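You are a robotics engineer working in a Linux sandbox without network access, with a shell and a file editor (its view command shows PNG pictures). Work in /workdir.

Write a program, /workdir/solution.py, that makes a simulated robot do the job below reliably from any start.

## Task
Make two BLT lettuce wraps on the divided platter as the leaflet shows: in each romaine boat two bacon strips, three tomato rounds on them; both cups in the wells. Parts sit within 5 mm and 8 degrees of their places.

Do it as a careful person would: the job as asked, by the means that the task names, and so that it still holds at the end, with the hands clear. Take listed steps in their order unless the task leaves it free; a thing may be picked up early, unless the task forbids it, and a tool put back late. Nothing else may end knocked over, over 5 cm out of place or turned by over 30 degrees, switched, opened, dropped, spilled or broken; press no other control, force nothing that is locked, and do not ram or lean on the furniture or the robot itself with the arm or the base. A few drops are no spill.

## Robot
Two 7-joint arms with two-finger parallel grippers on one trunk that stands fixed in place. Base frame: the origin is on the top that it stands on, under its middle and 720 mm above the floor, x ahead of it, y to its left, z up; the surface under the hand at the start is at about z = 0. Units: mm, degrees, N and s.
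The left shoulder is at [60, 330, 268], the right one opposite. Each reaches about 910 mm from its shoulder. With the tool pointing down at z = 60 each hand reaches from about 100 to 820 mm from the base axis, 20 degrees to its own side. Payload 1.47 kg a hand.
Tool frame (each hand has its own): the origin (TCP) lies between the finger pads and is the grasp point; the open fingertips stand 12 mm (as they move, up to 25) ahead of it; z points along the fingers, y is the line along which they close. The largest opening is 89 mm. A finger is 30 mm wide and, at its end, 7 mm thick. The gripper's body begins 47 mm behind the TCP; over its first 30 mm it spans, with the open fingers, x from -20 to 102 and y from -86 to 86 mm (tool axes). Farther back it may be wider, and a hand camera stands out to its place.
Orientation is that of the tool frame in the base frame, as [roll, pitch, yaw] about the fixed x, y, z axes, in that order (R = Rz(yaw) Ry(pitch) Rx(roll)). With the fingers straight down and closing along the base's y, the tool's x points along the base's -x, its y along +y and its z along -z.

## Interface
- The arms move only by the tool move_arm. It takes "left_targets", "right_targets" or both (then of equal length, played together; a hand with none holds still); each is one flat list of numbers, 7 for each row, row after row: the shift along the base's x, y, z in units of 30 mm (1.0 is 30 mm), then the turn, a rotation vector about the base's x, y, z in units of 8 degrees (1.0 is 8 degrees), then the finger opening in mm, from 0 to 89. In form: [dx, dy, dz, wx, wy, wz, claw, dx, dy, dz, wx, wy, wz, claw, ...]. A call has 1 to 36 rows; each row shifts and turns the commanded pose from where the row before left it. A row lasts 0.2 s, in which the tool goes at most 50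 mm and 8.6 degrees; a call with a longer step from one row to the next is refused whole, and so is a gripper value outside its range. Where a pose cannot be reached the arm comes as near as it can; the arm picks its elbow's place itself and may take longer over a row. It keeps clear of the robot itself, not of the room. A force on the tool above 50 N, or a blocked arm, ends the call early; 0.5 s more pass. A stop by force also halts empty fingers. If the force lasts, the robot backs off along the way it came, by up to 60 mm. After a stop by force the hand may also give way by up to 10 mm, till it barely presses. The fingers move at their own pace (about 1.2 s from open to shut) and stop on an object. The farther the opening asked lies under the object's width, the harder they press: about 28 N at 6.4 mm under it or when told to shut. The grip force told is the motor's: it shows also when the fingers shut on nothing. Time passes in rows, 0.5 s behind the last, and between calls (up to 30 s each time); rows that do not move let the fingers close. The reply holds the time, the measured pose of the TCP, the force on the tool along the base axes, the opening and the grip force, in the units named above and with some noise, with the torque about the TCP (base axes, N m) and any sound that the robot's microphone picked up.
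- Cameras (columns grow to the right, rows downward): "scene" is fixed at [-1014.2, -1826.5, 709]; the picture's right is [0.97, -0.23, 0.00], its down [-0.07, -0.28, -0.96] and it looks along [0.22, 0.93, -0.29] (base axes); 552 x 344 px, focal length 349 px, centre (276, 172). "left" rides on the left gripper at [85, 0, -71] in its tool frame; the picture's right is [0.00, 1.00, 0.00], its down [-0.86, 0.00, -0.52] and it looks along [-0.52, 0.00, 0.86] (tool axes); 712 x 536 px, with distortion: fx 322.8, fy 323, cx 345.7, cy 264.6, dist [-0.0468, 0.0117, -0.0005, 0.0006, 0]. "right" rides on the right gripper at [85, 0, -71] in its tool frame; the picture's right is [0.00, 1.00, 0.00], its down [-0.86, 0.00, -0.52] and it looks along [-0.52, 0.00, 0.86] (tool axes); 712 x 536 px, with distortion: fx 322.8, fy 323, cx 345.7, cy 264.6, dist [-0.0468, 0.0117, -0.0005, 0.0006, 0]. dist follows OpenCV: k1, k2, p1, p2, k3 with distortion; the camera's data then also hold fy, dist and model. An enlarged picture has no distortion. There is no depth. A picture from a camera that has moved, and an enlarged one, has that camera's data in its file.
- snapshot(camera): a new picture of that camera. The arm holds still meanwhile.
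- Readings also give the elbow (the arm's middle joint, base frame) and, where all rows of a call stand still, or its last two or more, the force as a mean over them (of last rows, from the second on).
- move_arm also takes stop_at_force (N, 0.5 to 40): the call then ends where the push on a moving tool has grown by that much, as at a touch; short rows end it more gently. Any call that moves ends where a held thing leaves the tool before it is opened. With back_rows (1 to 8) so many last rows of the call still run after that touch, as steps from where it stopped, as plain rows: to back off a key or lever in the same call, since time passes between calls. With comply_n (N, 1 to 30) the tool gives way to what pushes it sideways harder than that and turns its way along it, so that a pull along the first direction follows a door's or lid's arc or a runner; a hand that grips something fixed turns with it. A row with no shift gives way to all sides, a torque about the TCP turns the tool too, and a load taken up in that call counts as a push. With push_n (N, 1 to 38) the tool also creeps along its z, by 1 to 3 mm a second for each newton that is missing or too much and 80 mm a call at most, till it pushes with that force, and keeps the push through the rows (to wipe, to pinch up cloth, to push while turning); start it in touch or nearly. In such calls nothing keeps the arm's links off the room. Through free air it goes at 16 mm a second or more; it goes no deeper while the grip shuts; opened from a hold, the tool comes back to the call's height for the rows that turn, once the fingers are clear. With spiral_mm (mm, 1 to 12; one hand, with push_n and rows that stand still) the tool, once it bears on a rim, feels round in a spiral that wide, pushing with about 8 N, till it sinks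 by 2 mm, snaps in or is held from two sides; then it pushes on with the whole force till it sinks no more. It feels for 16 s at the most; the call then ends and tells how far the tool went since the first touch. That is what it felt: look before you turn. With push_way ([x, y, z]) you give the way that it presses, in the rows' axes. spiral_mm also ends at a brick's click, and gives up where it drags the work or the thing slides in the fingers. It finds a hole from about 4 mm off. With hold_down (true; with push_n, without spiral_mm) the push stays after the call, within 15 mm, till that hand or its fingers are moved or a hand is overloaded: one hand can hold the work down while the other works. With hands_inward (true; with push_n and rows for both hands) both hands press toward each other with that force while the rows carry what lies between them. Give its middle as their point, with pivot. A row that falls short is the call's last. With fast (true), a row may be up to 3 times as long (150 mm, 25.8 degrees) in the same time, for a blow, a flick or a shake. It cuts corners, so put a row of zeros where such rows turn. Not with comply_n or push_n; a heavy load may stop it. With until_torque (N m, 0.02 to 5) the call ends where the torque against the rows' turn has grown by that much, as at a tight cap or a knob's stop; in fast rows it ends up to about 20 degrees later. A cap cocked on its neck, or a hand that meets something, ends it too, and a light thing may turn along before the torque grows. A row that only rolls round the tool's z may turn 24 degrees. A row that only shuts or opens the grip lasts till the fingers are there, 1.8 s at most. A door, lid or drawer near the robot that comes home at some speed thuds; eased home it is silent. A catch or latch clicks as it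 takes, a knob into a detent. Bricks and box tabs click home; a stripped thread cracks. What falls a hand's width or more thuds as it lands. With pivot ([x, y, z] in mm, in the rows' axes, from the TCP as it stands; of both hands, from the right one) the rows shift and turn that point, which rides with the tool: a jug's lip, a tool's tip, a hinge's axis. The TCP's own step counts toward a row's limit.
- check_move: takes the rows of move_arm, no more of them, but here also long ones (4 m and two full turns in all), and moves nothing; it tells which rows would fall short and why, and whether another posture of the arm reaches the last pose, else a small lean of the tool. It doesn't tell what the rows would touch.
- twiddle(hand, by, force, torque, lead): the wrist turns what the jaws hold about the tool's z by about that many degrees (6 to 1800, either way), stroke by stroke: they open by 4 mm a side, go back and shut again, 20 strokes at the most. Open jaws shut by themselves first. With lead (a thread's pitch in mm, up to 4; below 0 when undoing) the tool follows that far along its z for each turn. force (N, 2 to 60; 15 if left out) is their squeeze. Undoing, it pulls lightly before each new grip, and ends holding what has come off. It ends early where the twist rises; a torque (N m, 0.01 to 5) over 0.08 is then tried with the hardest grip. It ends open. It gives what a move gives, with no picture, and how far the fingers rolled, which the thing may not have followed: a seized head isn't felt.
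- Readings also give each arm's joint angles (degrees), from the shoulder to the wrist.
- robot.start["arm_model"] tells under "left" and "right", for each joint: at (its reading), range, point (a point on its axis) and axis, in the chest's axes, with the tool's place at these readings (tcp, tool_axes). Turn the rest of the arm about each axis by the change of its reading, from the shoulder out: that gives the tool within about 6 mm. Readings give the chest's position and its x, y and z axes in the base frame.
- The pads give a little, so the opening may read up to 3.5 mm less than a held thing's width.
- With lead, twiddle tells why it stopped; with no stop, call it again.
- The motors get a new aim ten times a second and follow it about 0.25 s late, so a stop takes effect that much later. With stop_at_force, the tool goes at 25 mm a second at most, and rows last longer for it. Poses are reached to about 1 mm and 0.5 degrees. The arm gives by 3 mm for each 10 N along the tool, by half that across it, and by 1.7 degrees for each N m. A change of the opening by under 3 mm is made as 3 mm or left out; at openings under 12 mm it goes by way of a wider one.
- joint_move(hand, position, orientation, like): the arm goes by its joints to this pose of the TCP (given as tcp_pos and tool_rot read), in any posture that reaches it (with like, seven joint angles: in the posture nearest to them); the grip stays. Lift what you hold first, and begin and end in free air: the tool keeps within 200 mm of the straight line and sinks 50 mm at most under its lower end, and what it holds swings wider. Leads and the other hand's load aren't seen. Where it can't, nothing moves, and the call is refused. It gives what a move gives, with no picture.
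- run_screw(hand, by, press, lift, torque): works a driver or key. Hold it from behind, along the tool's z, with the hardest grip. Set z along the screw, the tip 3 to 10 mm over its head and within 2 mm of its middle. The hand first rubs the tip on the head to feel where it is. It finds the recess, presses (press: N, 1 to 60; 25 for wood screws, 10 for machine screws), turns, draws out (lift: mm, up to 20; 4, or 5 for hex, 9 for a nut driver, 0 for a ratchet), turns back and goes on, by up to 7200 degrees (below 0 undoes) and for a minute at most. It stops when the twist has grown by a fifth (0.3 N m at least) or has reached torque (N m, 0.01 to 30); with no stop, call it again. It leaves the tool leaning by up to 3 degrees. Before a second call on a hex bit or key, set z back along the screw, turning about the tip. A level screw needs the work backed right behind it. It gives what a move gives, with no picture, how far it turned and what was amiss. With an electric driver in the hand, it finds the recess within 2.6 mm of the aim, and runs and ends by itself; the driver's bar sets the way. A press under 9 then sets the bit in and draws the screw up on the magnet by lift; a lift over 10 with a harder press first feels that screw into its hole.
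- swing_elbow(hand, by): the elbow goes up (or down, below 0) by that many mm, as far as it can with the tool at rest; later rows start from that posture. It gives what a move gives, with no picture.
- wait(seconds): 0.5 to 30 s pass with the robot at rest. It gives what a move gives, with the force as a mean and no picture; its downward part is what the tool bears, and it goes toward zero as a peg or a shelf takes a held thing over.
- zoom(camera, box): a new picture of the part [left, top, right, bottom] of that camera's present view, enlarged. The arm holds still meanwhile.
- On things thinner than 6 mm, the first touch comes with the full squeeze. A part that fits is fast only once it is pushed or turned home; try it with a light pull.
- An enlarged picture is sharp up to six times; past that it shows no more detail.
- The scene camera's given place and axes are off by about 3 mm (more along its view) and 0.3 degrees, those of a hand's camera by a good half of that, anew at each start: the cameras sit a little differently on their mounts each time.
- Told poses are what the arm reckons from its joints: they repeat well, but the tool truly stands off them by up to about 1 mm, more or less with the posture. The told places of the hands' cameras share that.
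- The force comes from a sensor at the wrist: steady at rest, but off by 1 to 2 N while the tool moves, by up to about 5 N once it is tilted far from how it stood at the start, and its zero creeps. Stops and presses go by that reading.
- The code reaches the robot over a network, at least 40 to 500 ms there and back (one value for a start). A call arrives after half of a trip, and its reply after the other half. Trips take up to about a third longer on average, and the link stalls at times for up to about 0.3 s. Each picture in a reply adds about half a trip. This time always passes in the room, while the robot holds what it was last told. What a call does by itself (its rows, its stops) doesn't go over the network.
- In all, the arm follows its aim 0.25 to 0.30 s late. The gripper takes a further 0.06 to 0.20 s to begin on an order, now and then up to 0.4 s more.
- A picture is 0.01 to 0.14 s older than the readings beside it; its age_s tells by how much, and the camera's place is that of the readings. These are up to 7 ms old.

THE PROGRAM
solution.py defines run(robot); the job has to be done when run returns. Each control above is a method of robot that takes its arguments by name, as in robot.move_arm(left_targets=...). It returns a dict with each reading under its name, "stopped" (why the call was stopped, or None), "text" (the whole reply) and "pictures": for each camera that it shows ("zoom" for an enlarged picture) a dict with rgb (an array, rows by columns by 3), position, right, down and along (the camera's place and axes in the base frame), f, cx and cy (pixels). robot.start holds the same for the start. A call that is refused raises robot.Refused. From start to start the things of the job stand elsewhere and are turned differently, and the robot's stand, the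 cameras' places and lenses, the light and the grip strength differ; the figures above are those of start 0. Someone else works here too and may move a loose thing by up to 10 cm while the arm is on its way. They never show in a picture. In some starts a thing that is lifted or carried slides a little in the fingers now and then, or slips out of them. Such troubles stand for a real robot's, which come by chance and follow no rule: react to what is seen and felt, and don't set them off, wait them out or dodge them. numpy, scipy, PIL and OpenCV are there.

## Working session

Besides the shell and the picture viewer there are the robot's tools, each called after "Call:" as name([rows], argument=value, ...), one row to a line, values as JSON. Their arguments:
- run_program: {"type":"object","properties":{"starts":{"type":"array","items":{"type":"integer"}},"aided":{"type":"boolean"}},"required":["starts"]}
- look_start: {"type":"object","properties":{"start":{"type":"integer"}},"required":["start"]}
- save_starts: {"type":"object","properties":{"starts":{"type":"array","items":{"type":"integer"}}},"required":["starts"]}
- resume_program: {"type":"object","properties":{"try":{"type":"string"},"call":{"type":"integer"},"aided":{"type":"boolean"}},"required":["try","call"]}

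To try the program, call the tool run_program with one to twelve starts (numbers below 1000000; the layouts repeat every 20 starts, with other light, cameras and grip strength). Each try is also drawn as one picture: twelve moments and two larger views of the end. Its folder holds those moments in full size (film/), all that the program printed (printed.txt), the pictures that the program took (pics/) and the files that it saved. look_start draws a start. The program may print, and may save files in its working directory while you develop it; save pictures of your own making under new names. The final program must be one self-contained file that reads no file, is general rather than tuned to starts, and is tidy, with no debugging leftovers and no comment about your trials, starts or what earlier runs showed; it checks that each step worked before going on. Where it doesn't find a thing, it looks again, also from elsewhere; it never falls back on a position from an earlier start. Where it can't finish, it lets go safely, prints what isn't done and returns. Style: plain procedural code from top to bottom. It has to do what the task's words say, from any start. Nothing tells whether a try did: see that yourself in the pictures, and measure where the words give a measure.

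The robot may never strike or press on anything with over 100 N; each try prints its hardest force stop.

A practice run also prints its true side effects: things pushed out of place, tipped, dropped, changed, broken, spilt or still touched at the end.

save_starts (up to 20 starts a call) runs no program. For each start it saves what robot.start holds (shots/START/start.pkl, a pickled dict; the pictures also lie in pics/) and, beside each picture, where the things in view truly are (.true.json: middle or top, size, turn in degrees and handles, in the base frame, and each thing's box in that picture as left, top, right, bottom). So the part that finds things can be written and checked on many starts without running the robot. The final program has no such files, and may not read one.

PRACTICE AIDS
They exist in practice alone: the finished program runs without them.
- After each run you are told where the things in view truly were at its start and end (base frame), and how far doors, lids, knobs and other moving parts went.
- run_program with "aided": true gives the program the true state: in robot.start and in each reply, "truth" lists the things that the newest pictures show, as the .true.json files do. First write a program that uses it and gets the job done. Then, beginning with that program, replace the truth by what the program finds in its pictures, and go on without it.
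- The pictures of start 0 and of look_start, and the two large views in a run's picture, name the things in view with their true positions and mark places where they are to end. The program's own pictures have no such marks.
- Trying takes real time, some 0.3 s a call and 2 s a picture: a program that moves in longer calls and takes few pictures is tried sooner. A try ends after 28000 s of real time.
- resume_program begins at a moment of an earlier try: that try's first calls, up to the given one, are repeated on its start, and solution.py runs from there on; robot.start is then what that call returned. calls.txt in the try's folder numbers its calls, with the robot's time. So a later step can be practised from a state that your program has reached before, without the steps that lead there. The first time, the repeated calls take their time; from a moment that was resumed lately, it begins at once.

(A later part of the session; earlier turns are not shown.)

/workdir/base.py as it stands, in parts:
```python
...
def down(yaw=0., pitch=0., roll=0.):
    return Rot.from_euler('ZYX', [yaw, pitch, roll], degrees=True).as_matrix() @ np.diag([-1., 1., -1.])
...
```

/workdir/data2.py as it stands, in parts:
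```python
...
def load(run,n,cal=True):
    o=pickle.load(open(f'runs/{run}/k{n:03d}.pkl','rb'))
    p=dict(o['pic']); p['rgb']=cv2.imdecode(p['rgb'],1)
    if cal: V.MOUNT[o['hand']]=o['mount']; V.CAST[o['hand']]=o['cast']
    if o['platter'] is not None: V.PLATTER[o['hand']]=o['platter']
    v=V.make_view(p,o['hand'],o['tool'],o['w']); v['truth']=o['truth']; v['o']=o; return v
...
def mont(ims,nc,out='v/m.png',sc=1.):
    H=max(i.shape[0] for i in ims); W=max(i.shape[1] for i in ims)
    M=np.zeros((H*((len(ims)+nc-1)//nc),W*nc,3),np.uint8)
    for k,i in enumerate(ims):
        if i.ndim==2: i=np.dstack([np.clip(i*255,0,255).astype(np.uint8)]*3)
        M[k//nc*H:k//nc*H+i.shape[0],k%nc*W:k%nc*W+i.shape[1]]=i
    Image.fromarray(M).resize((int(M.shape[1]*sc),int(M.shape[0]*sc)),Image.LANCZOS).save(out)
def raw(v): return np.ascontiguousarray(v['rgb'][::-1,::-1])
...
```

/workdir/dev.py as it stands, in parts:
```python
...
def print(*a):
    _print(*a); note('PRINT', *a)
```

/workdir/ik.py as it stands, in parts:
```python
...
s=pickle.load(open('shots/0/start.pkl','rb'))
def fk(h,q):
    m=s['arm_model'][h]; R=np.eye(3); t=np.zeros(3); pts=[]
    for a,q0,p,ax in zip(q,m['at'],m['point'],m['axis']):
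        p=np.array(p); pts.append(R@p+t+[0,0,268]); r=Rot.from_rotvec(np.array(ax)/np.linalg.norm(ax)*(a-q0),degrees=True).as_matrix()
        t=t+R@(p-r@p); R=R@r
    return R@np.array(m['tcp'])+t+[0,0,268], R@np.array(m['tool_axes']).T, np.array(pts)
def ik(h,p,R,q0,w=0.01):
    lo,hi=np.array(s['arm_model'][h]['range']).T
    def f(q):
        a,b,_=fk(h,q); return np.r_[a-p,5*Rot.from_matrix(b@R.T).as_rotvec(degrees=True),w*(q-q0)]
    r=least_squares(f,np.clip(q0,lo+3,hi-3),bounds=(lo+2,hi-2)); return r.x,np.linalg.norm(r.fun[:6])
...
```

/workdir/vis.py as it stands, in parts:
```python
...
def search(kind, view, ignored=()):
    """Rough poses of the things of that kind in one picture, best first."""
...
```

```bash
cd /workdir && sed -n 345,412p act.py; cat allt.py; cat data2.py
```

```text
    for yaw in [heading_of(pose[1]), heading_of(pose[1]) + 180] if kind in LONG else range(0, 360, 10):
        grasp = point, pointing_down(yaw)
        cells = (carried(grasp, pads)[:, :2] - grid[0, 0]) / CELL
        roll = abs(twist(hand, grasp))
        cost = 100 * sample(clutter, cells[None, :, ::-1]).mean() + abs(wrap(yaw - 180)) / 12
        cost += 5 * leaflet_overlap(hand, carried(grasp, HAND_CORNERS)) + 5 * max(0, roll - 140)
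        cost += sum(30 * np.cos(np.radians(yaw - tried)) ** 8 for tried in avoid)
        if is_close_in(hand, kind, pose):
            cost += 2 * max(0, roll - np.clip(radius(hand, point) - 85, 20, 45)) + 3 * max(0, 10 - roll)
        if kind not in LONG and tilt_of(pose[1]) > 10:
            cost += 300 * abs(pose[1][:, 2] @ grasp[1][:, 1])
        costs[yaw] = cost
    return min(costs, key=costs.get)


def grasp_pose(hand, kind, pose, yaw):
    """The tool's pose for the grip: in line with a long part, and leaning away from a column close by."""
    point, rot = grip_point(kind, pose), pointing_down(yaw)
    if kind in LONG:
        heading, slope = heading_of(pose[1]), np.degrees(np.arcsin(pose[1][2, 0]))
        pitch = np.clip(-slope, -25, 25) if abs(slope) > 4 else 0
        rot = turn([0, 0, heading]) @ turn([0, pitch, 0]) @ pointing_down(0 if abs(wrap(yaw - heading)) < 90 else 180)
    away, distance = outward(hand, point), radius(hand, point)
    lean = np.clip(0.65 * (138 - distance), 0, 21)
    leaning = turn(np.cross([0, 0, lean], away)) @ rot
    if kind in FLAT:  # the leaning fingertips' low corner must come beside the part
        point = point - away * np.clip(distance - 101, 0, 0.35 * lean)
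    return point + (rot - leaning)[:, 2] * (tip_ahead(SHUT[kind]) if kind in FLAT else 9), leaning


def lowest_tip(pose, opening):
    return carried(pose, [(x, y, tip_ahead(opening)) for x in (-15, 15)
                          for y in (-opening / 2 - 7, opening / 2 + 7)])[:, 2].min()


def with_tips_at(pose, opening, height):
    return raised(pose, height - lowest_tip(pose, opening))


def measure_again(hand, kind, pose, views):
    """Adds a picture from where the hand is, and refines the part's pose with it."""
    views.append(look(hand))
    pose, _ = fit(kind, pose, views, [10, 10, 6, 10, 10, 8])
    _, quality = fit(kind, pose, views[-1:], [1, 1, 0.5, 2, 2, 1], reaches=(2.5,))
    note("measured", kind, pose, quality, off=(kind, pose))  #dev
    if quality < 0.5:
        raise Setback(f"the {kind} isn't where it was seen")
    return pose


def come_down_round(hand, kind, pose, yaw, view):
    """Lowers the open fingers round a part, looking again on the way. Returns the part's pose."""
    opening, half, views = OPEN[kind], HALF_HEIGHT[kind], [view]
    grasp = grasp_pose(hand, kind, pose, yaw)
    if is_close_in(hand, kind, pose):
        change_posture(hand, twist(hand, grasp), wrist_over=True)
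    height = with_tips_at(grasp, opening, max(60, pose[0][2] + half + 35))[0][2]
    move(hand, at_height(hand, grasp, height + 60), opening=opening, within=40)
    move(hand, at_height(hand, grasp, height), step=30, within=8)
    pose = measure_again(hand, kind, pose, views)
    top = pose[0][2] + half + SHAPE[kind][:, 1].max() * np.sin(np.radians(tilt_of(pose[1])))
    if move(hand, with_tips_at(grasp_pose(hand, kind, pose, yaw), opening, top + 7), step=4, touch=3, within=5):
        raise Setback(f"something is in the way over the {kind}")
    pose = measure_again(hand, kind, pose, views)
    grasp = grasp_pose(hand, kind, pose, yaw)
    move(hand, with_tips_at(grasp, opening, top + 5), step=4)
    if kind not in FLAT:
        if move(hand, grasp, step=1.5, touch=2.5):
import json,pickle,glob,numpy as np
def layout(i):
    T={}
    for c in ['scene','left','right']:
        for t in json.load(open(f'shots/{i}/pics/000_{c}.true.json'))['things']: T[(t['name'],tuple(t['centre']))]=t
    for f in glob.glob(f'runs/010_start{40+i}/*.pkl'):
        for t in pickle.load(open(f,'rb'))['truth']:
            if not any(k[0]==t['name'] and np.hypot(k[1][0]-t['centre'][0],k[1][1]-t['centre'][1])<5 for k in T): T[(t['name'],tuple(t['centre']))]=t
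    return list(T.values())
if __name__=='__main__':
  for i in range(20):
    L=layout(i); s=''
    nt=sum('tomato' in t['name'] for t in L); nc=sum('cup' in t['name'] for t in L)
    for t in L:
        if 'tomato' in t['name'] or 'cup' in t['name']:
            c=t['centre']; r=np.hypot(c[0]-60,abs(c[1])-330)
            if r<200 or t['tilt']: s+=f" {t['name'][:1]}({c[0]:.0f},{c[1]:.0f}) r{r:.0f}"+(f" t{t['tilt']}" if t['tilt'] else '')
    print(i,nt,nc,s)
import pickle,glob,numpy as np,cv2
from PIL import Image
import importlib.util,sys
def mod():
    src=open('vis.py').read()+open('act.py').read()
    import types
    m=types.ModuleType('S'); m.note=lambda *a,**k:None; m.keep=m.note; m.final=m.note
    exec(compile(src,'S','exec'),m.__dict__); return m
V=mod()
NAME={'romaine boat':'boat','crisp bacon strip':'bacon','roma tomato round':'tomato','pickle cup':'pickle','special sauce cup':'sauce','divided platter':'platter'}
def load(run,n,cal=True):
    o=pickle.load(open(f'runs/{run}/k{n:03d}.pkl','rb'))
    p=dict(o['pic']); p['rgb']=cv2.imdecode(p['rgb'],1)
    if cal: V.MOUNT[o['hand']]=o['mount']; V.CAST[o['hand']]=o['cast']
    if o['platter'] is not None: V.PLATTER[o['hand']]=o['platter']
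    v=V.make_view(p,o['hand'],o['tool'],o['w']); v['truth']=o['truth']; v['o']=o; return v
def things(v,kind): return [t for t in v['truth'] if NAME.get(t['name'])==kind]
def tpose(t): return np.array(t['centre'],float),V.turn([0,0,t['yaw']+90])
def mont(ims,nc,out='v/m.png',sc=1.):
    H=max(i.shape[0] for i in ims); W=max(i.shape[1] for i in ims)
    M=np.zeros((H*((len(ims)+nc-1)//nc),W*nc,3),np.uint8)
    for k,i in enumerate(ims):
        if i.ndim==2: i=np.dstack([np.clip(i*255,0,255).astype(np.uint8)]*3)
        M[k//nc*H:k//nc*H+i.shape[0],k%nc*W:k%nc*W+i.shape[1]]=i
    Image.fromarray(M).resize((int(M.shape[1]*sc),int(M.shape[0]*sc)),Image.LANCZOS).save(out)
def raw(v): return np.ascontiguousarray(v['rgb'][::-1,::-1])
def overlay(v,kind,pose,reach=3,crop=None,z=1,g=0.8):
    im=cv2.resize(((v['rgb']/255.)**g*255).astype(np.uint8),None,fx=z,fy=z,interpolation=cv2.INTER_CUBIC)
    P,_=V.outline(v,kind,pose,150); uv=V.project(v,P@pose[1].T+pose[0])
    f=lambda u:tuple(int(round((a+.5)*z-.5)) for a in u)
    e=V.find_edges(v,kind,pose,reach)
    for u,w in zip(e['uv'],e['weight']):
        if w>0: cv2.circle(im,f(u),2 if w>.5 else 1,(255,0,255),-1)
    for u in uv: cv2.circle(im,f(u),1,(0,255,255),-1)
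    if crop:
        c=f((uv.min(0)+uv.max(0))/2); im=cv2.copyMakeBorder(im,999,999,999,999,0)[999+c[1]-crop:999+c[1]+crop,999+c[0]-crop:999+c[0]+crop]
    return np.ascontiguousarray(im[::-1,::-1])
```

```bash
cd /workdir && ls; ls runs | tail -20; cat ik.py; tail -60 runs/023_start61/log.txt
```

```text
__pycache__
act.py
act_old.py
allt.py
base.py
build.sh
data.py
data2.py
dev.py
ev.py
ex1.py
ex2.py
ex3.py
ex4.py
ex5.py
ex6.py
ex7.py
ex8.py
exd.py
exg.py
exl.py
ik.py
learn.py
mkcal.py
mont.py
pics
rect.py
runs
shots
solution.py
start0
summ.py
t.py
v
vis.py
vis_old.py
015_start7
016_start7
017_start7
018_start7
019_start26
019_start27
019_start32
019_start46
019_start52
020_start26
020_start27
020_start32
020_start46
020_start52
021_start52
022_start52
023_start12
023_start26
023_start61
023_start78
import pickle,numpy as np
from scipy.spatial.transform import Rotation as Rot
from scipy.optimize import least_squares
from base import down
s=pickle.load(open('shots/0/start.pkl','rb'))
def fk(h,q):
    m=s['arm_model'][h]; R=np.eye(3); t=np.zeros(3); pts=[]
    for a,q0,p,ax in zip(q,m['at'],m['point'],m['axis']):
        p=np.array(p); pts.append(R@p+t+[0,0,268]); r=Rot.from_rotvec(np.array(ax)/np.linalg.norm(ax)*(a-q0),degrees=True).as_matrix()
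        t=t+R@(p-r@p); R=R@r
    return R@np.array(m['tcp'])+t+[0,0,268], R@np.array(m['tool_axes']).T, np.array(pts)
def ik(h,p,R,q0,w=0.01):
    lo,hi=np.array(s['arm_model'][h]['range']).T
    def f(q):
        a,b,_=fk(h,q); return np.r_[a-p,5*Rot.from_matrix(b@R.T).as_rotvec(degrees=True),w*(q-q0)]
    r=least_squares(f,np.clip(q0,lo+3,hi-3),bounds=(lo+2,hi-2)); return r.x,np.linalg.norm(r.fun[:6])
if __name__=='__main__':
    np.set_printoptions(precision=0,suppress=True,linewidth=150)
    for r in (300,200,160,130,105):
      for lean in (0,20):
        for q0 in ([0,-35,0,140,0,70,0],[0,0,0,150,160,-40,160]):
            q,e=ik('right',np.array([60+r,-330,33]),down(180,lean),np.array(q0,float)); print(r,lean,q,round(e,1),fk('right',q)[2][[3,4,6]].ravel())
1257.8 #187   seen tomato [160.2 -363.2 12.8] h0 t16 0.97 False
1257.8 #187   seen tomato [507.6 -238.8 11.9] h1 t2 0.40 False
1257.8 #187   seen tomato [514.1 -56.4 12.0] h0 t2 0.54 False
1261.0 #188   seen tomato [158.8 -366.8 12.1] h0 t16 1.00 False
1261.0 #188   seen tomato [151.7 -743.9 12.5] h0 t3 0.28 False
1261.0 #188   seen tomato [506.8 -203.6 12.0] h0 t3 0.26 False
1261.0 #188   seen tomato [329.5 -722.4 12.3] h-0 t2 0.29 False
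1261.0 #188   seen tomato [506.3 -108.2 11.9] h0 t3 0.25 False
1261.0 #188   seen tomato [197.5 -739.1 12.5] h0 t5 0.14 False
1261.0 #188 PICK tomato [158.8 -366.8 12.1] h0 t16 140
1262.7 #188 posture right True [-2 -42 -7 148 -5 74 -6]
1270.2 #189 measured tomato [157.1 -366.6 8.9] h-0 t16 1.00 | err [-0.9 0.4 -0.1] t16
1273.6 #190 measured tomato [157.6 -366.2 9.1] h-0 t16 1.00 | err [-0.4 0.8 0.1] t16
1279.3 #190 ground 8.1 True
1283.2 #190 grip tomato 36.70 36.70 0.00
1283.2 #191 held tomato [4.9 -0.3 30.3] [44.7 -7.0] 1.00 0.00 | err [0.0 0.2 0.2] t16
1283.2 #191 spot [262.0 -403.9] 109.67
1287.3 #192 held tomato [4.9 -0.3 30.3] [44.7 -7.0] 0.00 0.00 | err [105.6 -37.2 43.4] t16
1289.3 #193 held tomato [4.8 -0.3 29.1] [44.5 -6.8] 0.10 0.00 | err [105.0 -36.8 79.6] t16
1291.2 #193 PRINT tomato: the tomato isn't between the fingers
1293.7 #193 posture right False [61 -29 -59 126 154 -72 -126]
1301.8 #194 follow 1.00 0.20 [0.1 -0.0 -0.0]
1301.8 #194   seen tomato [507.0 -140.9 11.9] h0 t2 0.50 False
1301.8 #194   seen tomato [514.0 -56.4 12.0] h0 t1 0.58 False
1301.8 #194   seen tomato [507.7 -239.1 11.9] h1 t2 0.37 False
1301.8 #194   seen tomato [159.3 -363.5 13.0] h0 t16 0.93 False
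1305.1 #195   seen tomato [158.1 -367.1 12.1] h-0 t16 1.00 False
1305.1 #195   seen tomato [151.7 -741.6 12.5] h0 t2 0.28 False
1305.1 #195   seen tomato [505.7 -201.9 11.9] h-0 t2 0.29 False
1305.1 #195   seen tomato [329.2 -720.5 12.3] h-0 t2 0.29 False
1305.1 #195   seen tomato [500.1 -78.8 12.2] h0 t1 0.23 False
1305.1 #195 PICK tomato [158.1 -367.1 12.1] h-0 t16 200
1306.8 #195 posture right True [-3 -42 -10 148 -7 74 -8]
1314.8 #196 measured tomato [155.3 -366.9 7.6] h-1 t15 1.00 | err [-1.7 0.1 -1.4] t16
1317.5 #196 short right [173.0 -373.4 71.4] [162.2 -369.6 56.5] [-125 -19 96 154 -160 -47 111]
1317.5 #196 PRINT tomato: the arm fell short
1322.0 #196 posture right False [-102 -29 60 126 -155 -72 106]
1330.6 #196 posture right False [-8 -40 44 137 27 75 22]
1334.6 #197 follow 1.00 0.37 [0.3 -0.0 -0.0]
1334.6 #197   seen tomato [507.2 -140.4 11.9] h0 t2 0.48 False
1334.6 #197   seen tomato [159.6 -363.5 12.9] h-0 t16 0.97 False
1334.6 #197   seen tomato [514.4 -56.9 12.1] h0 t2 0.45 False
1334.6 #197   seen tomato [507.8 -238.9 11.9] h1 t2 0.38 False
1337.8 #198   seen tomato [158.1 -367.3 12.1] h1 t16 1.00 False
1337.8 #198   seen tomato [151.5 -743.8 12.6] h0 t2 0.28 False
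1337.8 #198   seen tomato [521.2 -195.4 11.9] h0 t1 0.26 False
1337.8 #198   seen tomato [527.6 -89.2 11.9] h-0 t2 0.23 False
1337.8 #198   seen tomato [328.6 -722.5 12.3] h0 t4 0.31 False
1337.8 #198   seen tomato [496.1 -90.3 12.4] h-0 t1 0.22 False
1337.8 #198   seen tomato [199.7 -739.3 12.6] h0 t6 0.14 False
1337.8 #198 PICK tomato [158.1 -367.3 12.1] h1 t16 120
1339.7 #198 posture right True [16 -45 -20 148 -14 75 5]
1347.4 #199 measured tomato [156.7 -367.2 9.3] h1 t16 1.00 | err [-0.3 -0.2 0.3] t16
1350.4 #199 short right [169.9 -372.4 69.4] [162.3 -369.4 58.2] [84 -20 -96 154 159 -47 -111]
1350.4 #199 PRINT tomato: the arm fell short
1351.9 #199 PRINT giving up: too many setbacks with the tomato
1358.6 #199 PRINT not done: 1 of 6 places for tomato
1358.6 #199 PRINT not done: 1 of 1 places for pickle
1358.6 #199 PRINT not done: 1 of 1 places for sauce
1358.6 #199 END cpu 36
```

```bash
cd /workdir && cat > t.py <<'E'
from data2 import *
import glob
ims=[raw(load('023_start61',n)) for n in (188,189,190)]
print(len(glob.glob('runs/023_start78/k*.pkl')))
E
cat >> t.py <<'E'
import re
L=[l for l in open('runs/023_start78/log.txt') if 'measured tomato' in l]
print(''.join(L[-6:]))
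n=int(re.search(r'#(\d+)',L[-2]).group(1))
ims+=[raw(load('023_start78',k)) for k in (n-1,n,n+1)]
mont(ims,3,sc=0.8)
E
python3 t.py; python3 allt.py; cat shots/1/pics/000_scene.true.json | head -c 3000
```

```text
172
 922.4 #153 measured tomato [156.6 -376.5 8.9] h2 t14 1.00 | err [0.6 0.5 -0.1] t14
 963.2 #159 measured tomato [153.0 -378.3 7.3] h0 t13 1.00 | err [-1.0 0.7 -0.7] t13
 999.6 #162 measured tomato [153.5 -378.5 7.7] h1 t13 1.00 | err [-0.5 0.5 -0.3] t13
1002.6 #163 measured tomato [153.7 -378.6 8.2] h2 t13 0.99 | err [-0.3 0.4 0.2] t13
1048.1 #169 measured tomato [153.2 -379.7 8.7] h1 t13 1.00 | err [0.2 0.3 0.7] t12
1083.8 #172 measured tomato [153.3 -379.7 8.6] h1 t13 0.99 | err [0.3 0.3 0.6] t12

0 6 2  r(196,-389) r148 r(177,-463) r177 r(192,-301) r135 s(192,252) r153
1 6 2  r(234,-235) r198 r(194,-477) r199 r(199,-293) r144 r(163,-365) r109 t21 p(158,203) r160 t23 s(198,298) r142
2 6 2  r(223,-269) r174 t21 r(215,-332) r155 t15 s(235,274) r184
3 6 2  s(251,297) r194 r(248,-317) r188 r(219,-239) r183
4 6 2  r(212,-424) r179 t19 r(210,-265) r163 t19 r(203,-353) r145 t14 s(225,309) r166
5 6 2  r(227,-238) r191 r(256,-305) r198 s(248,298) r191 p(208,178) r212 t23
6 6 2  r(241,-392) r191
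7 6 1  r(237,-372) r182 r(248,-307) r189 p(248,273) r196
8 6 2  r(206,-459) r195 r(229,-273) r178 s(248,298) r191
9 6 2  r(220,-277) r169 r(224,-361) r167 r(228,-436) r199 s(226,262) r179
10 6 2  r(244,-406) r199 s(245,289) r189 p(202,168) r215 t17 r(244,-298) r187
11 6 2  r(214,-299) r157 t23 r(206,-411) r167 t16 s(216,291) r161
12 5 2  r(247,-379) r193 s(248,298) r191
13 6 2  r(207,-315) r148 s(253,302) r195
14 6 0  r(237,-295) r180 r(215,-414) r176 t19 r(209,-219) r186 t17
15 6 2  r(238,-361) r181 r(203,-281) r151 t18 s(248,398) r200 p(221,263) r174
16 6 2  r(221,-298) r164 r(251,-387) r199 s(248,298) r191
17 6 2  r(258,-341) r198 r(203,-286) r150 r(193,-361) r137 s(179,192) r182
18 6 2  r(163,-377) r113 t17 r(253,-351) r194 r(201,-299) r144 r(176,-452) r168 s(168,304) r111 p(179,185) r188
19 5 2  r(213,-455) r198
{"time_s": 0.0, "things": [{"name": "romaine boat", "centre": [392.0, 418.0, 20.0], "size": [92.0, 196.0, 26.0], "yaw": 107.0, "tilt": 9, "foot_top_z": [-5.0, 44.0], "box": [410, 138, 423, 143]}, {"name": "crisp bacon strip", "centre": [327.0, -295.0, 18.0], "size": [27.0, 108.0, 4.0], "yaw": 0.0, "tilt": 0, "foot_top_z": [16.0, 20.0], "box": [438, 196, 452, 210]}, {"name": "crisp bacon strip", "centre": [389.0, -295.0, 18.0], "size": [27.0, 108.0, 4.0], "yaw": 0.0, "tilt": 0, "foot_top_z": [16.0, 20.0], "box": [451, 196, 466, 210]}, {"name": "roma tomato round", "centre": [234.0, -235.0, 12.0], "size": [40.0, 40.0, 8.0], "yaw": 95.0, "tilt": 0, "foot_top_z": [8.0, 16.0], "box": [415, 192, 424, 198]}, {"name": "roma tomato round", "centre": [263.0, -384.0, 12.0], "size": [40.0, 40.0, 8.0], "yaw": 127.0, "tilt": 0, "foot_top_z": [8.0, 16.0], "box": [433, 211, 443, 218]}, {"name": "roma tomato round", "centre": [260.0, -456.0, 12.0], "size": [40.0, 40.0, 8.0],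 "yaw": 145.0, "tilt": 0, "foot_top_z": [8.0, 16.0], "box": [439, 222, 450, 229]}, {"name": "romaine boat", "centre": [388.0, 229.0, 21.0], "size": [92.0, 196.0, 26.0], "yaw": 95.0, "tilt": 0, "foot_top_z": [8.0, 34.0], "box": [410, 147, 435, 156]}, {"name": "crisp bacon strip", "centre": [327.0, -435.0, 18.0], "size": [27.0, 108.0, 4.0], "yaw": 0.0, "tilt": 0, "foot_top_z": [16.0, 20.0], "box": [451, 214, 468, 231]}, {"name": "crisp bacon strip", "centre": [389.0, -435.0, 18.0], "size": [27.0, 108.0, 4.0], "yaw": 0.0, "tilt": 0, "foot_top_z": [16.0, 20.0], "box": [466, 214, 484, 232]}, {"name": "roma tomato round", "centre": [194.0, -477.0, 12.0], "size": [40.0, 40.0, 8.0], "yaw": 155.0, "tilt": 0, "foot_top_z": [8.0, 16.0], "box": [425, 224, 436, 232]}, {"name": "roma tomato round", "centre": [199.0, -293.0, 12.0], "size": [40.0, 40.0, 8.0], "yaw": -90.0, "tilt": 0, "foot_top_z": [8.0, 16.0], "box": [411, 199, 421, 205]}, {"name": "roma tomato round", "centre": [163.0, -365.0, 11.0], "size": [40.0, 40.0, 8.0], "yaw": 115.0, "tilt": 21, "foot_top_z": [-2.0, 24.0], "box": [408, 208, 418, 215]}, {"name": "lettuce wrap leaflet", "centre": [555.0, -50.0, 133.0], "size": [420.0, 193.0, 265.0], "yaw": -90.0, "tilt": 0, "foot_top_z": [0.0, 265.0], "box": [434, 127, 527, 204]}, {"name": "divided platter", "centre": [285.0, -50.0, 7.0], "size": [294.0, 226.0, 14.0], "yaw": -90.0, "tilt": 0, "foot_top_z": [0.0, 14.0], "box": [389, 163, 450, 193]}, {"name": "green prep board", "centre": [300.0, 265.0, 4.0], "size": [286.0, 271.0, 8.0], "yaw": -90.0, "tilt": 0, "foot_top_z": [0.0, 8.0], "box": [405, 143, 432, 164]}, {"name": "bacon rack board", "centre": [295.0, -365.0, 8.0], "size": [286.0, 256.0, 16.0], "yaw": -90.0, "tilt": 0, "foot_top_z": [0.0, 16.0], "box": [404, 194, 491, 239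]}]}
```

View /workdir/v/m.png

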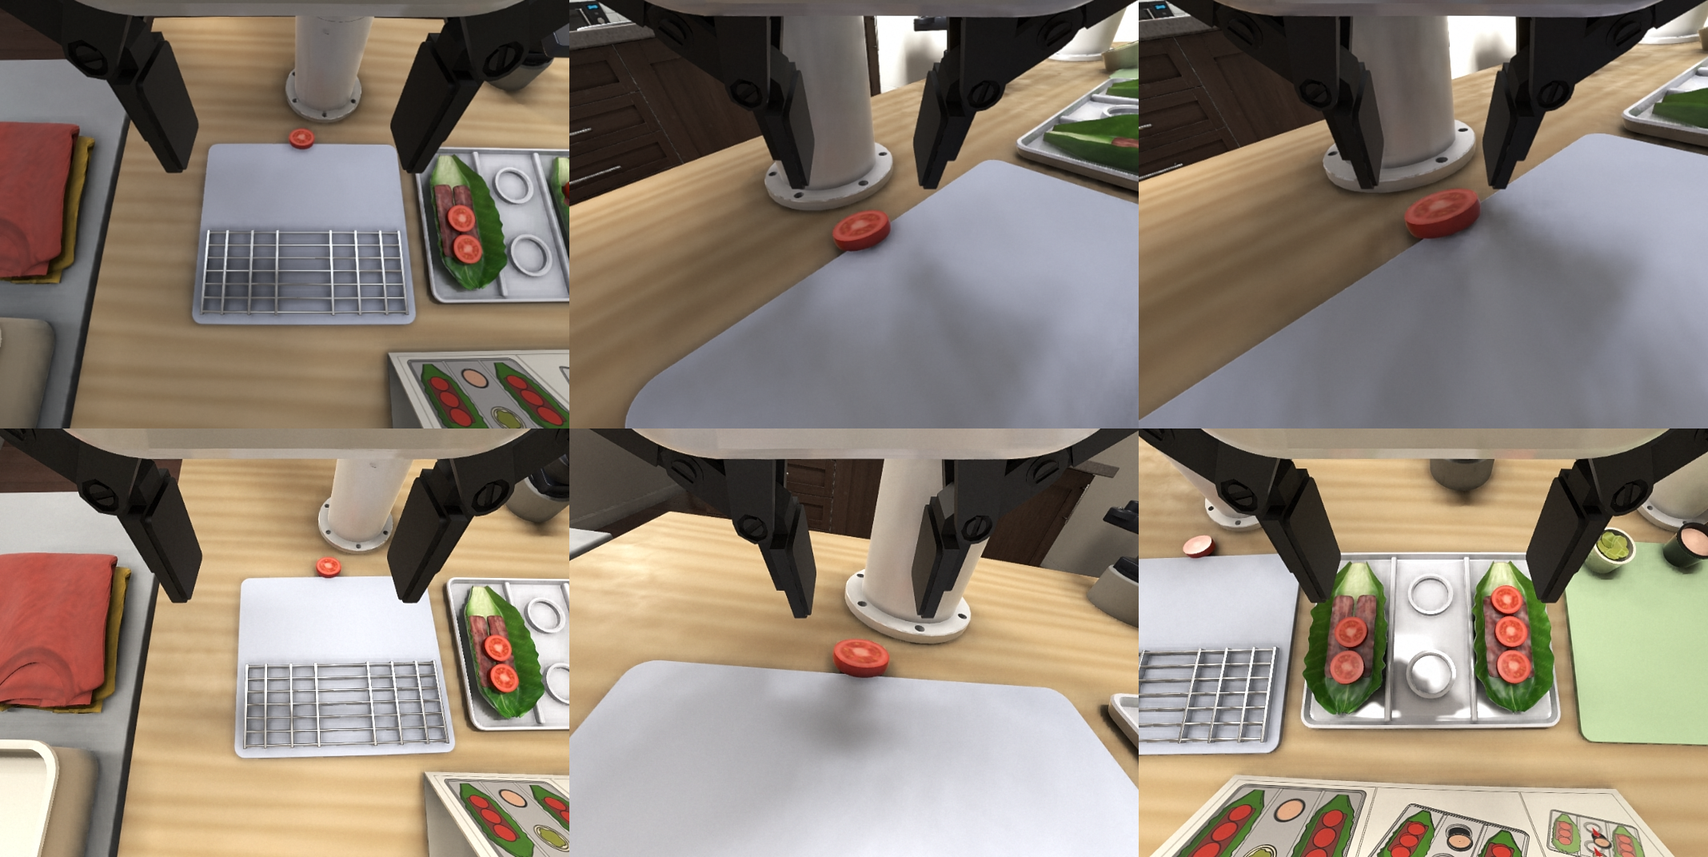

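```bash
cd /workdir && cat > t.py <<'E'
from ik import *
np.set_printoptions(precision=0,suppress=True,linewidth=150)
print(s['arm_model']['right']['range'])
for r,z,lean in ((270,250,0),(220,200,0),(200,130,0),(200,80,0),(200,30,0),(170,130,0),(170,80,0),(170,30,0),(150,130,0),(150,80,0),(150,30,0),(135,30,0),(150,130,18),(130,80,18),(115,30,18),(200,130,18),(200,250,18)):
    from base import down
    best=None
    for sg in (1,-1):
        q,e=ik('right',np.array([60+r,-330,z]),down(180,sg*lean),np.array([0,0,0,130,170,-62,-172.]),w=0.05)
        p,R,pts=fk('right',q)
        if R[0,2]<=0.01: print(r,z,lean,q,round(e,1),'elbow',pts[3],'wrist',pts[5])
E
python3 t.py; grep -h "short" runs/023_start*/log.txt | grep -v PRINT; grep -i -h "refus" runs/022_start52/*.txt | head; cat exl.py | head -60
```

```text
[[-175.0, 175.0], [-116.0, 118.0], [-175.0, 175.0], [-3.0, 181.0], [-175.0, 175.0], [-95.0, 178.0], [-175.0, 175.0]]
270 250 0 [  38.  -12.  -32.  124.  173.  -66. -171.] 0.2 elbow [  63. -363.  564.] wrist [ 405. -318.  497.]
270 250 0 [  38.  -12.  -32.  124.  173.  -66. -171.] 0.2 elbow [  63. -363.  564.] wrist [ 405. -318.  497.]
220 200 0 [  25.  -18.  -19.  139.  173.  -58. -170.] 0.1 elbow [  26. -364.  562.] wrist [ 355. -317.  447.]
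220 200 0 [  25.  -18.  -19.  139.  173.  -58. -170.] 0.1 elbow [  26. -364.  562.] wrist [ 355. -317.  447.]
200 130 0 [  23.  -15.  -19.  149.  173.  -45. -170.] 0.1 elbow [  40. -357.  564.] wrist [ 335. -317.  377.]
200 130 0 [  23.  -15.  -19.  149.  173.  -45. -170.] 0.1 elbow [  40. -357.  564.] wrist [ 335. -317.  377.]
200 80 0 [  33.   -8.  -30.  152.  173.  -35. -171.] 0.2 elbow [  78. -349.  565.] wrist [ 335. -318.  327.]
200 80 0 [  33.   -8.  -30.  152.  173.  -35. -171.] 0.2 elbow [  78. -349.  565.] wrist [ 335. -318.  327.]
200 30 0 [ -42.    4.   45.  153.  173.  -24. -171.] 0.9 elbow [ 127. -341.  558.] wrist [ 336. -318.  276.]
200 30 0 [ -42.    4.   45.  153.  173.  -24. -171.] 0.9 elbow [ 127. -341.  558.] wrist [ 336. -318.  276.]
170 130 0 [  18.  -21.  -14.  155.  173.  -46. -170.] 0.0 elbow [   8. -361.  560.] wrist [ 305. -316.  377.]
170 130 0 [  18.  -21.  -14.  155.  173.  -46. -170.] 0.0 elbow [   8. -361.  560.] wrist [ 305. -316.  377.]
170 80 0 [  21.  -13.  -18.  158.  173.  -35. -170.] 0.1 elbow [  49. -351.  565.] wrist [ 305. -317.  327.]
170 80 0 [  21.  -13.  -18.  158.  173.  -35. -170.] 0.1 elbow [  49. -351.  565.] wrist [ 305. -317.  327.]
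170 30 0 [  50.   -4.  -47.  160.  173.  -23. -170.] 1.1 elbow [ 100. -341.  563.] wrist [ 304. -317.  278.]
170 30 0 [  50.   -4.  -47.  160.  173.  -23. -170.] 1.1 elbow [ 100. -341.  563.] wrist [ 304. -317.  278.]
150 130 0 [  17.  -26.  -12.  159.  173.  -47. -169.] 0.0 elbow [ -15. -364.  554.] wrist [ 285. -316.  377.]
150 130 0 [  17.  -26.  -12.  159.  173.  -47. -169.] 0.0 elbow [ -15. -364.  554.] wrist [ 285. -316.  377.]
150 80 0 [  18.  -17.  -14.  162.  173.  -35. -170.] 0.0 elbow [  27. -353.  563.] wrist [ 285. -316.  327.]
150 80 0 [  18.  -17.  -14.  162.  173.  -35. -170.] 0.0 elbow [  27. -353.  563.] wrist [ 285. -316.  327.]
150 30 0 [  29.   -6.  -25.  163.  173.  -22. -170.] 0.3 elbow [  85. -342.  564.] wrist [ 285. -317.  277.]
150 30 0 [  29.   -6.  -25.  163.  173.  -22. -170.] 0.3 elbow [  85. -342.  564.] wrist [ 285. -317.  277.]
135 30 0 [  21.   -9.  -18.  166.  173.  -22. -170.] 0.1 elbow [  71. -343.  565.] wrist [ 270. -316.  277.]
135 30 0 [  21.   -9.  -18.  166.  173.  -22. -170.] 0.1 elbow [  71. -343.  565.] wrist [ 270. -316.  277.]
150 130 18 [  59.   -9.  -55.  147.  173.  -56. -169.] 0.5 elbow [  88. -367.  562.] wrist [ 357. -316.  342.]
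130 80 18 [ -83.    6.   86.  153.  173.  -45. -170.] 1.3 elbow [ 116. -359.  559.] wrist [ 339. -317.  290.]
115 30 18 [ -27.   10.   30.  156.  173.  -34. -171.] 0.2 elbow [ 156. -350.  549.] wrist [ 323. -318.  241.]
200 130 18 [ -60.    8.   64.  137.  173.  -58. -171.] 0.6 elbow [ 133. -363.  555.] wrist [ 408. -317.  341.]
200 250 18 [  57.  -13.  -50.  128.  173.  -79. -168.] 0.3 elbow [  76. -379.  561.] wrist [ 407. -314.  462.]
  71.1 #12 short left [230.3 -115.1 91.8] [230.4 -145.0 92.4] [175 -66 -91 120 -69 76 113]
 646.7 #107 short right [165.0 -365.7 58.5] [163.8 -365.0 55.5] [-122 -18 94 157 -159 -43 131]
 679.7 #111 short right [165.4 -366.1 60.0] [163.9 -365.0 55.3] [-120 -18 92 157 -159 -43 132]
 805.1 #127 short right [188.7 -376.4 102.1] [185.7 -374.9 89.7] [-99 -4 77 150 -176 -51 155]
 832.2 #129 short right [189.6 -377.0 104.3] [185.8 -375.1 89.8] [-99 -5 76 150 -175 -52 153]
1087.5 #171 short right [191.1 -377.7 114.2] [186.0 -376.2 90.2] [-101 -5 78 148 -175 -54 153]
1113.0 #173 short right [192.5 -379.3 116.3] [185.8 -377.0 90.2] [-101 -5 78 148 -175 -55 153]
1191.3 #182 short right [191.4 -379.4 115.1] [185.7 -377.1 90.2] [-101 -5 78 148 -175 -55 152]
1224.4 #184 short right [195.3 -379.4 118.7] [185.6 -377.0 90.0] [-121 6 104 147 175 -55 -153]
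1247.6 #186 short right [192.7 -379.2 116.9] [185.8 -376.7 90.2] [-99 -6 76 148 -175 -55 152]
1317.5 #196 short right [173.0 -373.4 71.4] [162.2 -369.6 56.5] [-125 -19 96 154 -160 -47 111]
1350.4 #199 short right [169.9 -372.4 69.4] [162.3 -369.4 58.2] [84 -20 -96 154 159 -47 -111]
 486.6 #92 short right [167.5 -378.1 60.8] [165.4 -376.8 55.1] [-95 -4 69 158 -175 -39 149]
 596.4 #110 short right [163.5 -375.6 56.4] [162.5 -374.5 53.5] [-126 -8 98 157 -171 -39 143]
 633.1 #114 short right [163.7 -374.9 56.0] [162.6 -374.4 52.4] [-126 -11 97 157 -167 -40 138]
 793.5 #136 short right [163.4 -376.6 59.9] [159.3 -375.5 54.2] [-130 -18 96 156 -159 -44 126]
 819.7 #139 short right [163.3 -376.8 60.6] [159.3 -375.7 53.6] [-130 -17 97 156 -160 -44 128]
 890.6 #149 short right [163.0 -380.3 61.5] [158.2 -377.6 55.3] [-129 -17 95 156 -160 -44 126]
 966.2 #159 short right [162.6 -382.9 62.6] [157.3 -380.5 53.9] [-134 -19 98 155 -159 -45 124]
1050.9 #169 short right [161.6 -384.2 63.5] [156.7 -381.6 55.3] [-133 -18 96 155 -160 -45 123]
1086.4 #172 short right [163.4 -384.9 67.9] [156.7 -381.5 56.9] [77 -17 -97 154 162 -46 -112]
Refused: it found no way there; nothing moved
    raise Setback(str(refusal))

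def run(robot):
    ROBOT.update(robot=robot, reply=robot.start, left=89, right=89)
    h='right'
    def out(*a): open('log.txt','a').write(' '.join(map(str,a))+'\n')
    travel(h,(np.array([300.,-420,250]),pointing_down(180)),opening=49)
    az=-8
    u=turn([0,0,az])[:,0]
    def pose(r,z,lean,roll): return np.r_[column(h)+u[:2]*r,z], turn(turn([0,0,az])[:,1]*lean)@pointing_down(az+180+roll)
    for roll in (10,-25,40,70):
        change_posture(h,roll,wrist_over=True)
        move(h,pose(200,130,0,roll),within=99)
        for r in (135,125,115,105,95):
            res=[]
            for lean in range(0,41,4):
                a=pose(r+35,90,lean,roll); g=pose(r,42,lean,roll)
                if in_reach(h,a,g): break
            for l in (lean,lean+4):
                a=pose(r+35,90,l,roll); g=pose(r,42,l,roll)
                move(h,a,within=999); e1=np.linalg.norm(tool(h)[0]-a[0])
                move(h,g,step=8,within=999); e2=np.linalg.norm(tool(h)[0]-g[0]); j=np.round(reading(h,'joint angles')).astype(int).tolist()
                move(h,a,step=15,within=999); e3=np.linalg.norm(tool(h)[0]-a[0])
                res.append('lean %d err %.1f %.1f %.1f %s'%(l,e1,e2,e3,j))
            out(roll,r,*res)
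        move(h,pose(200,130,0,roll),within=999)
```

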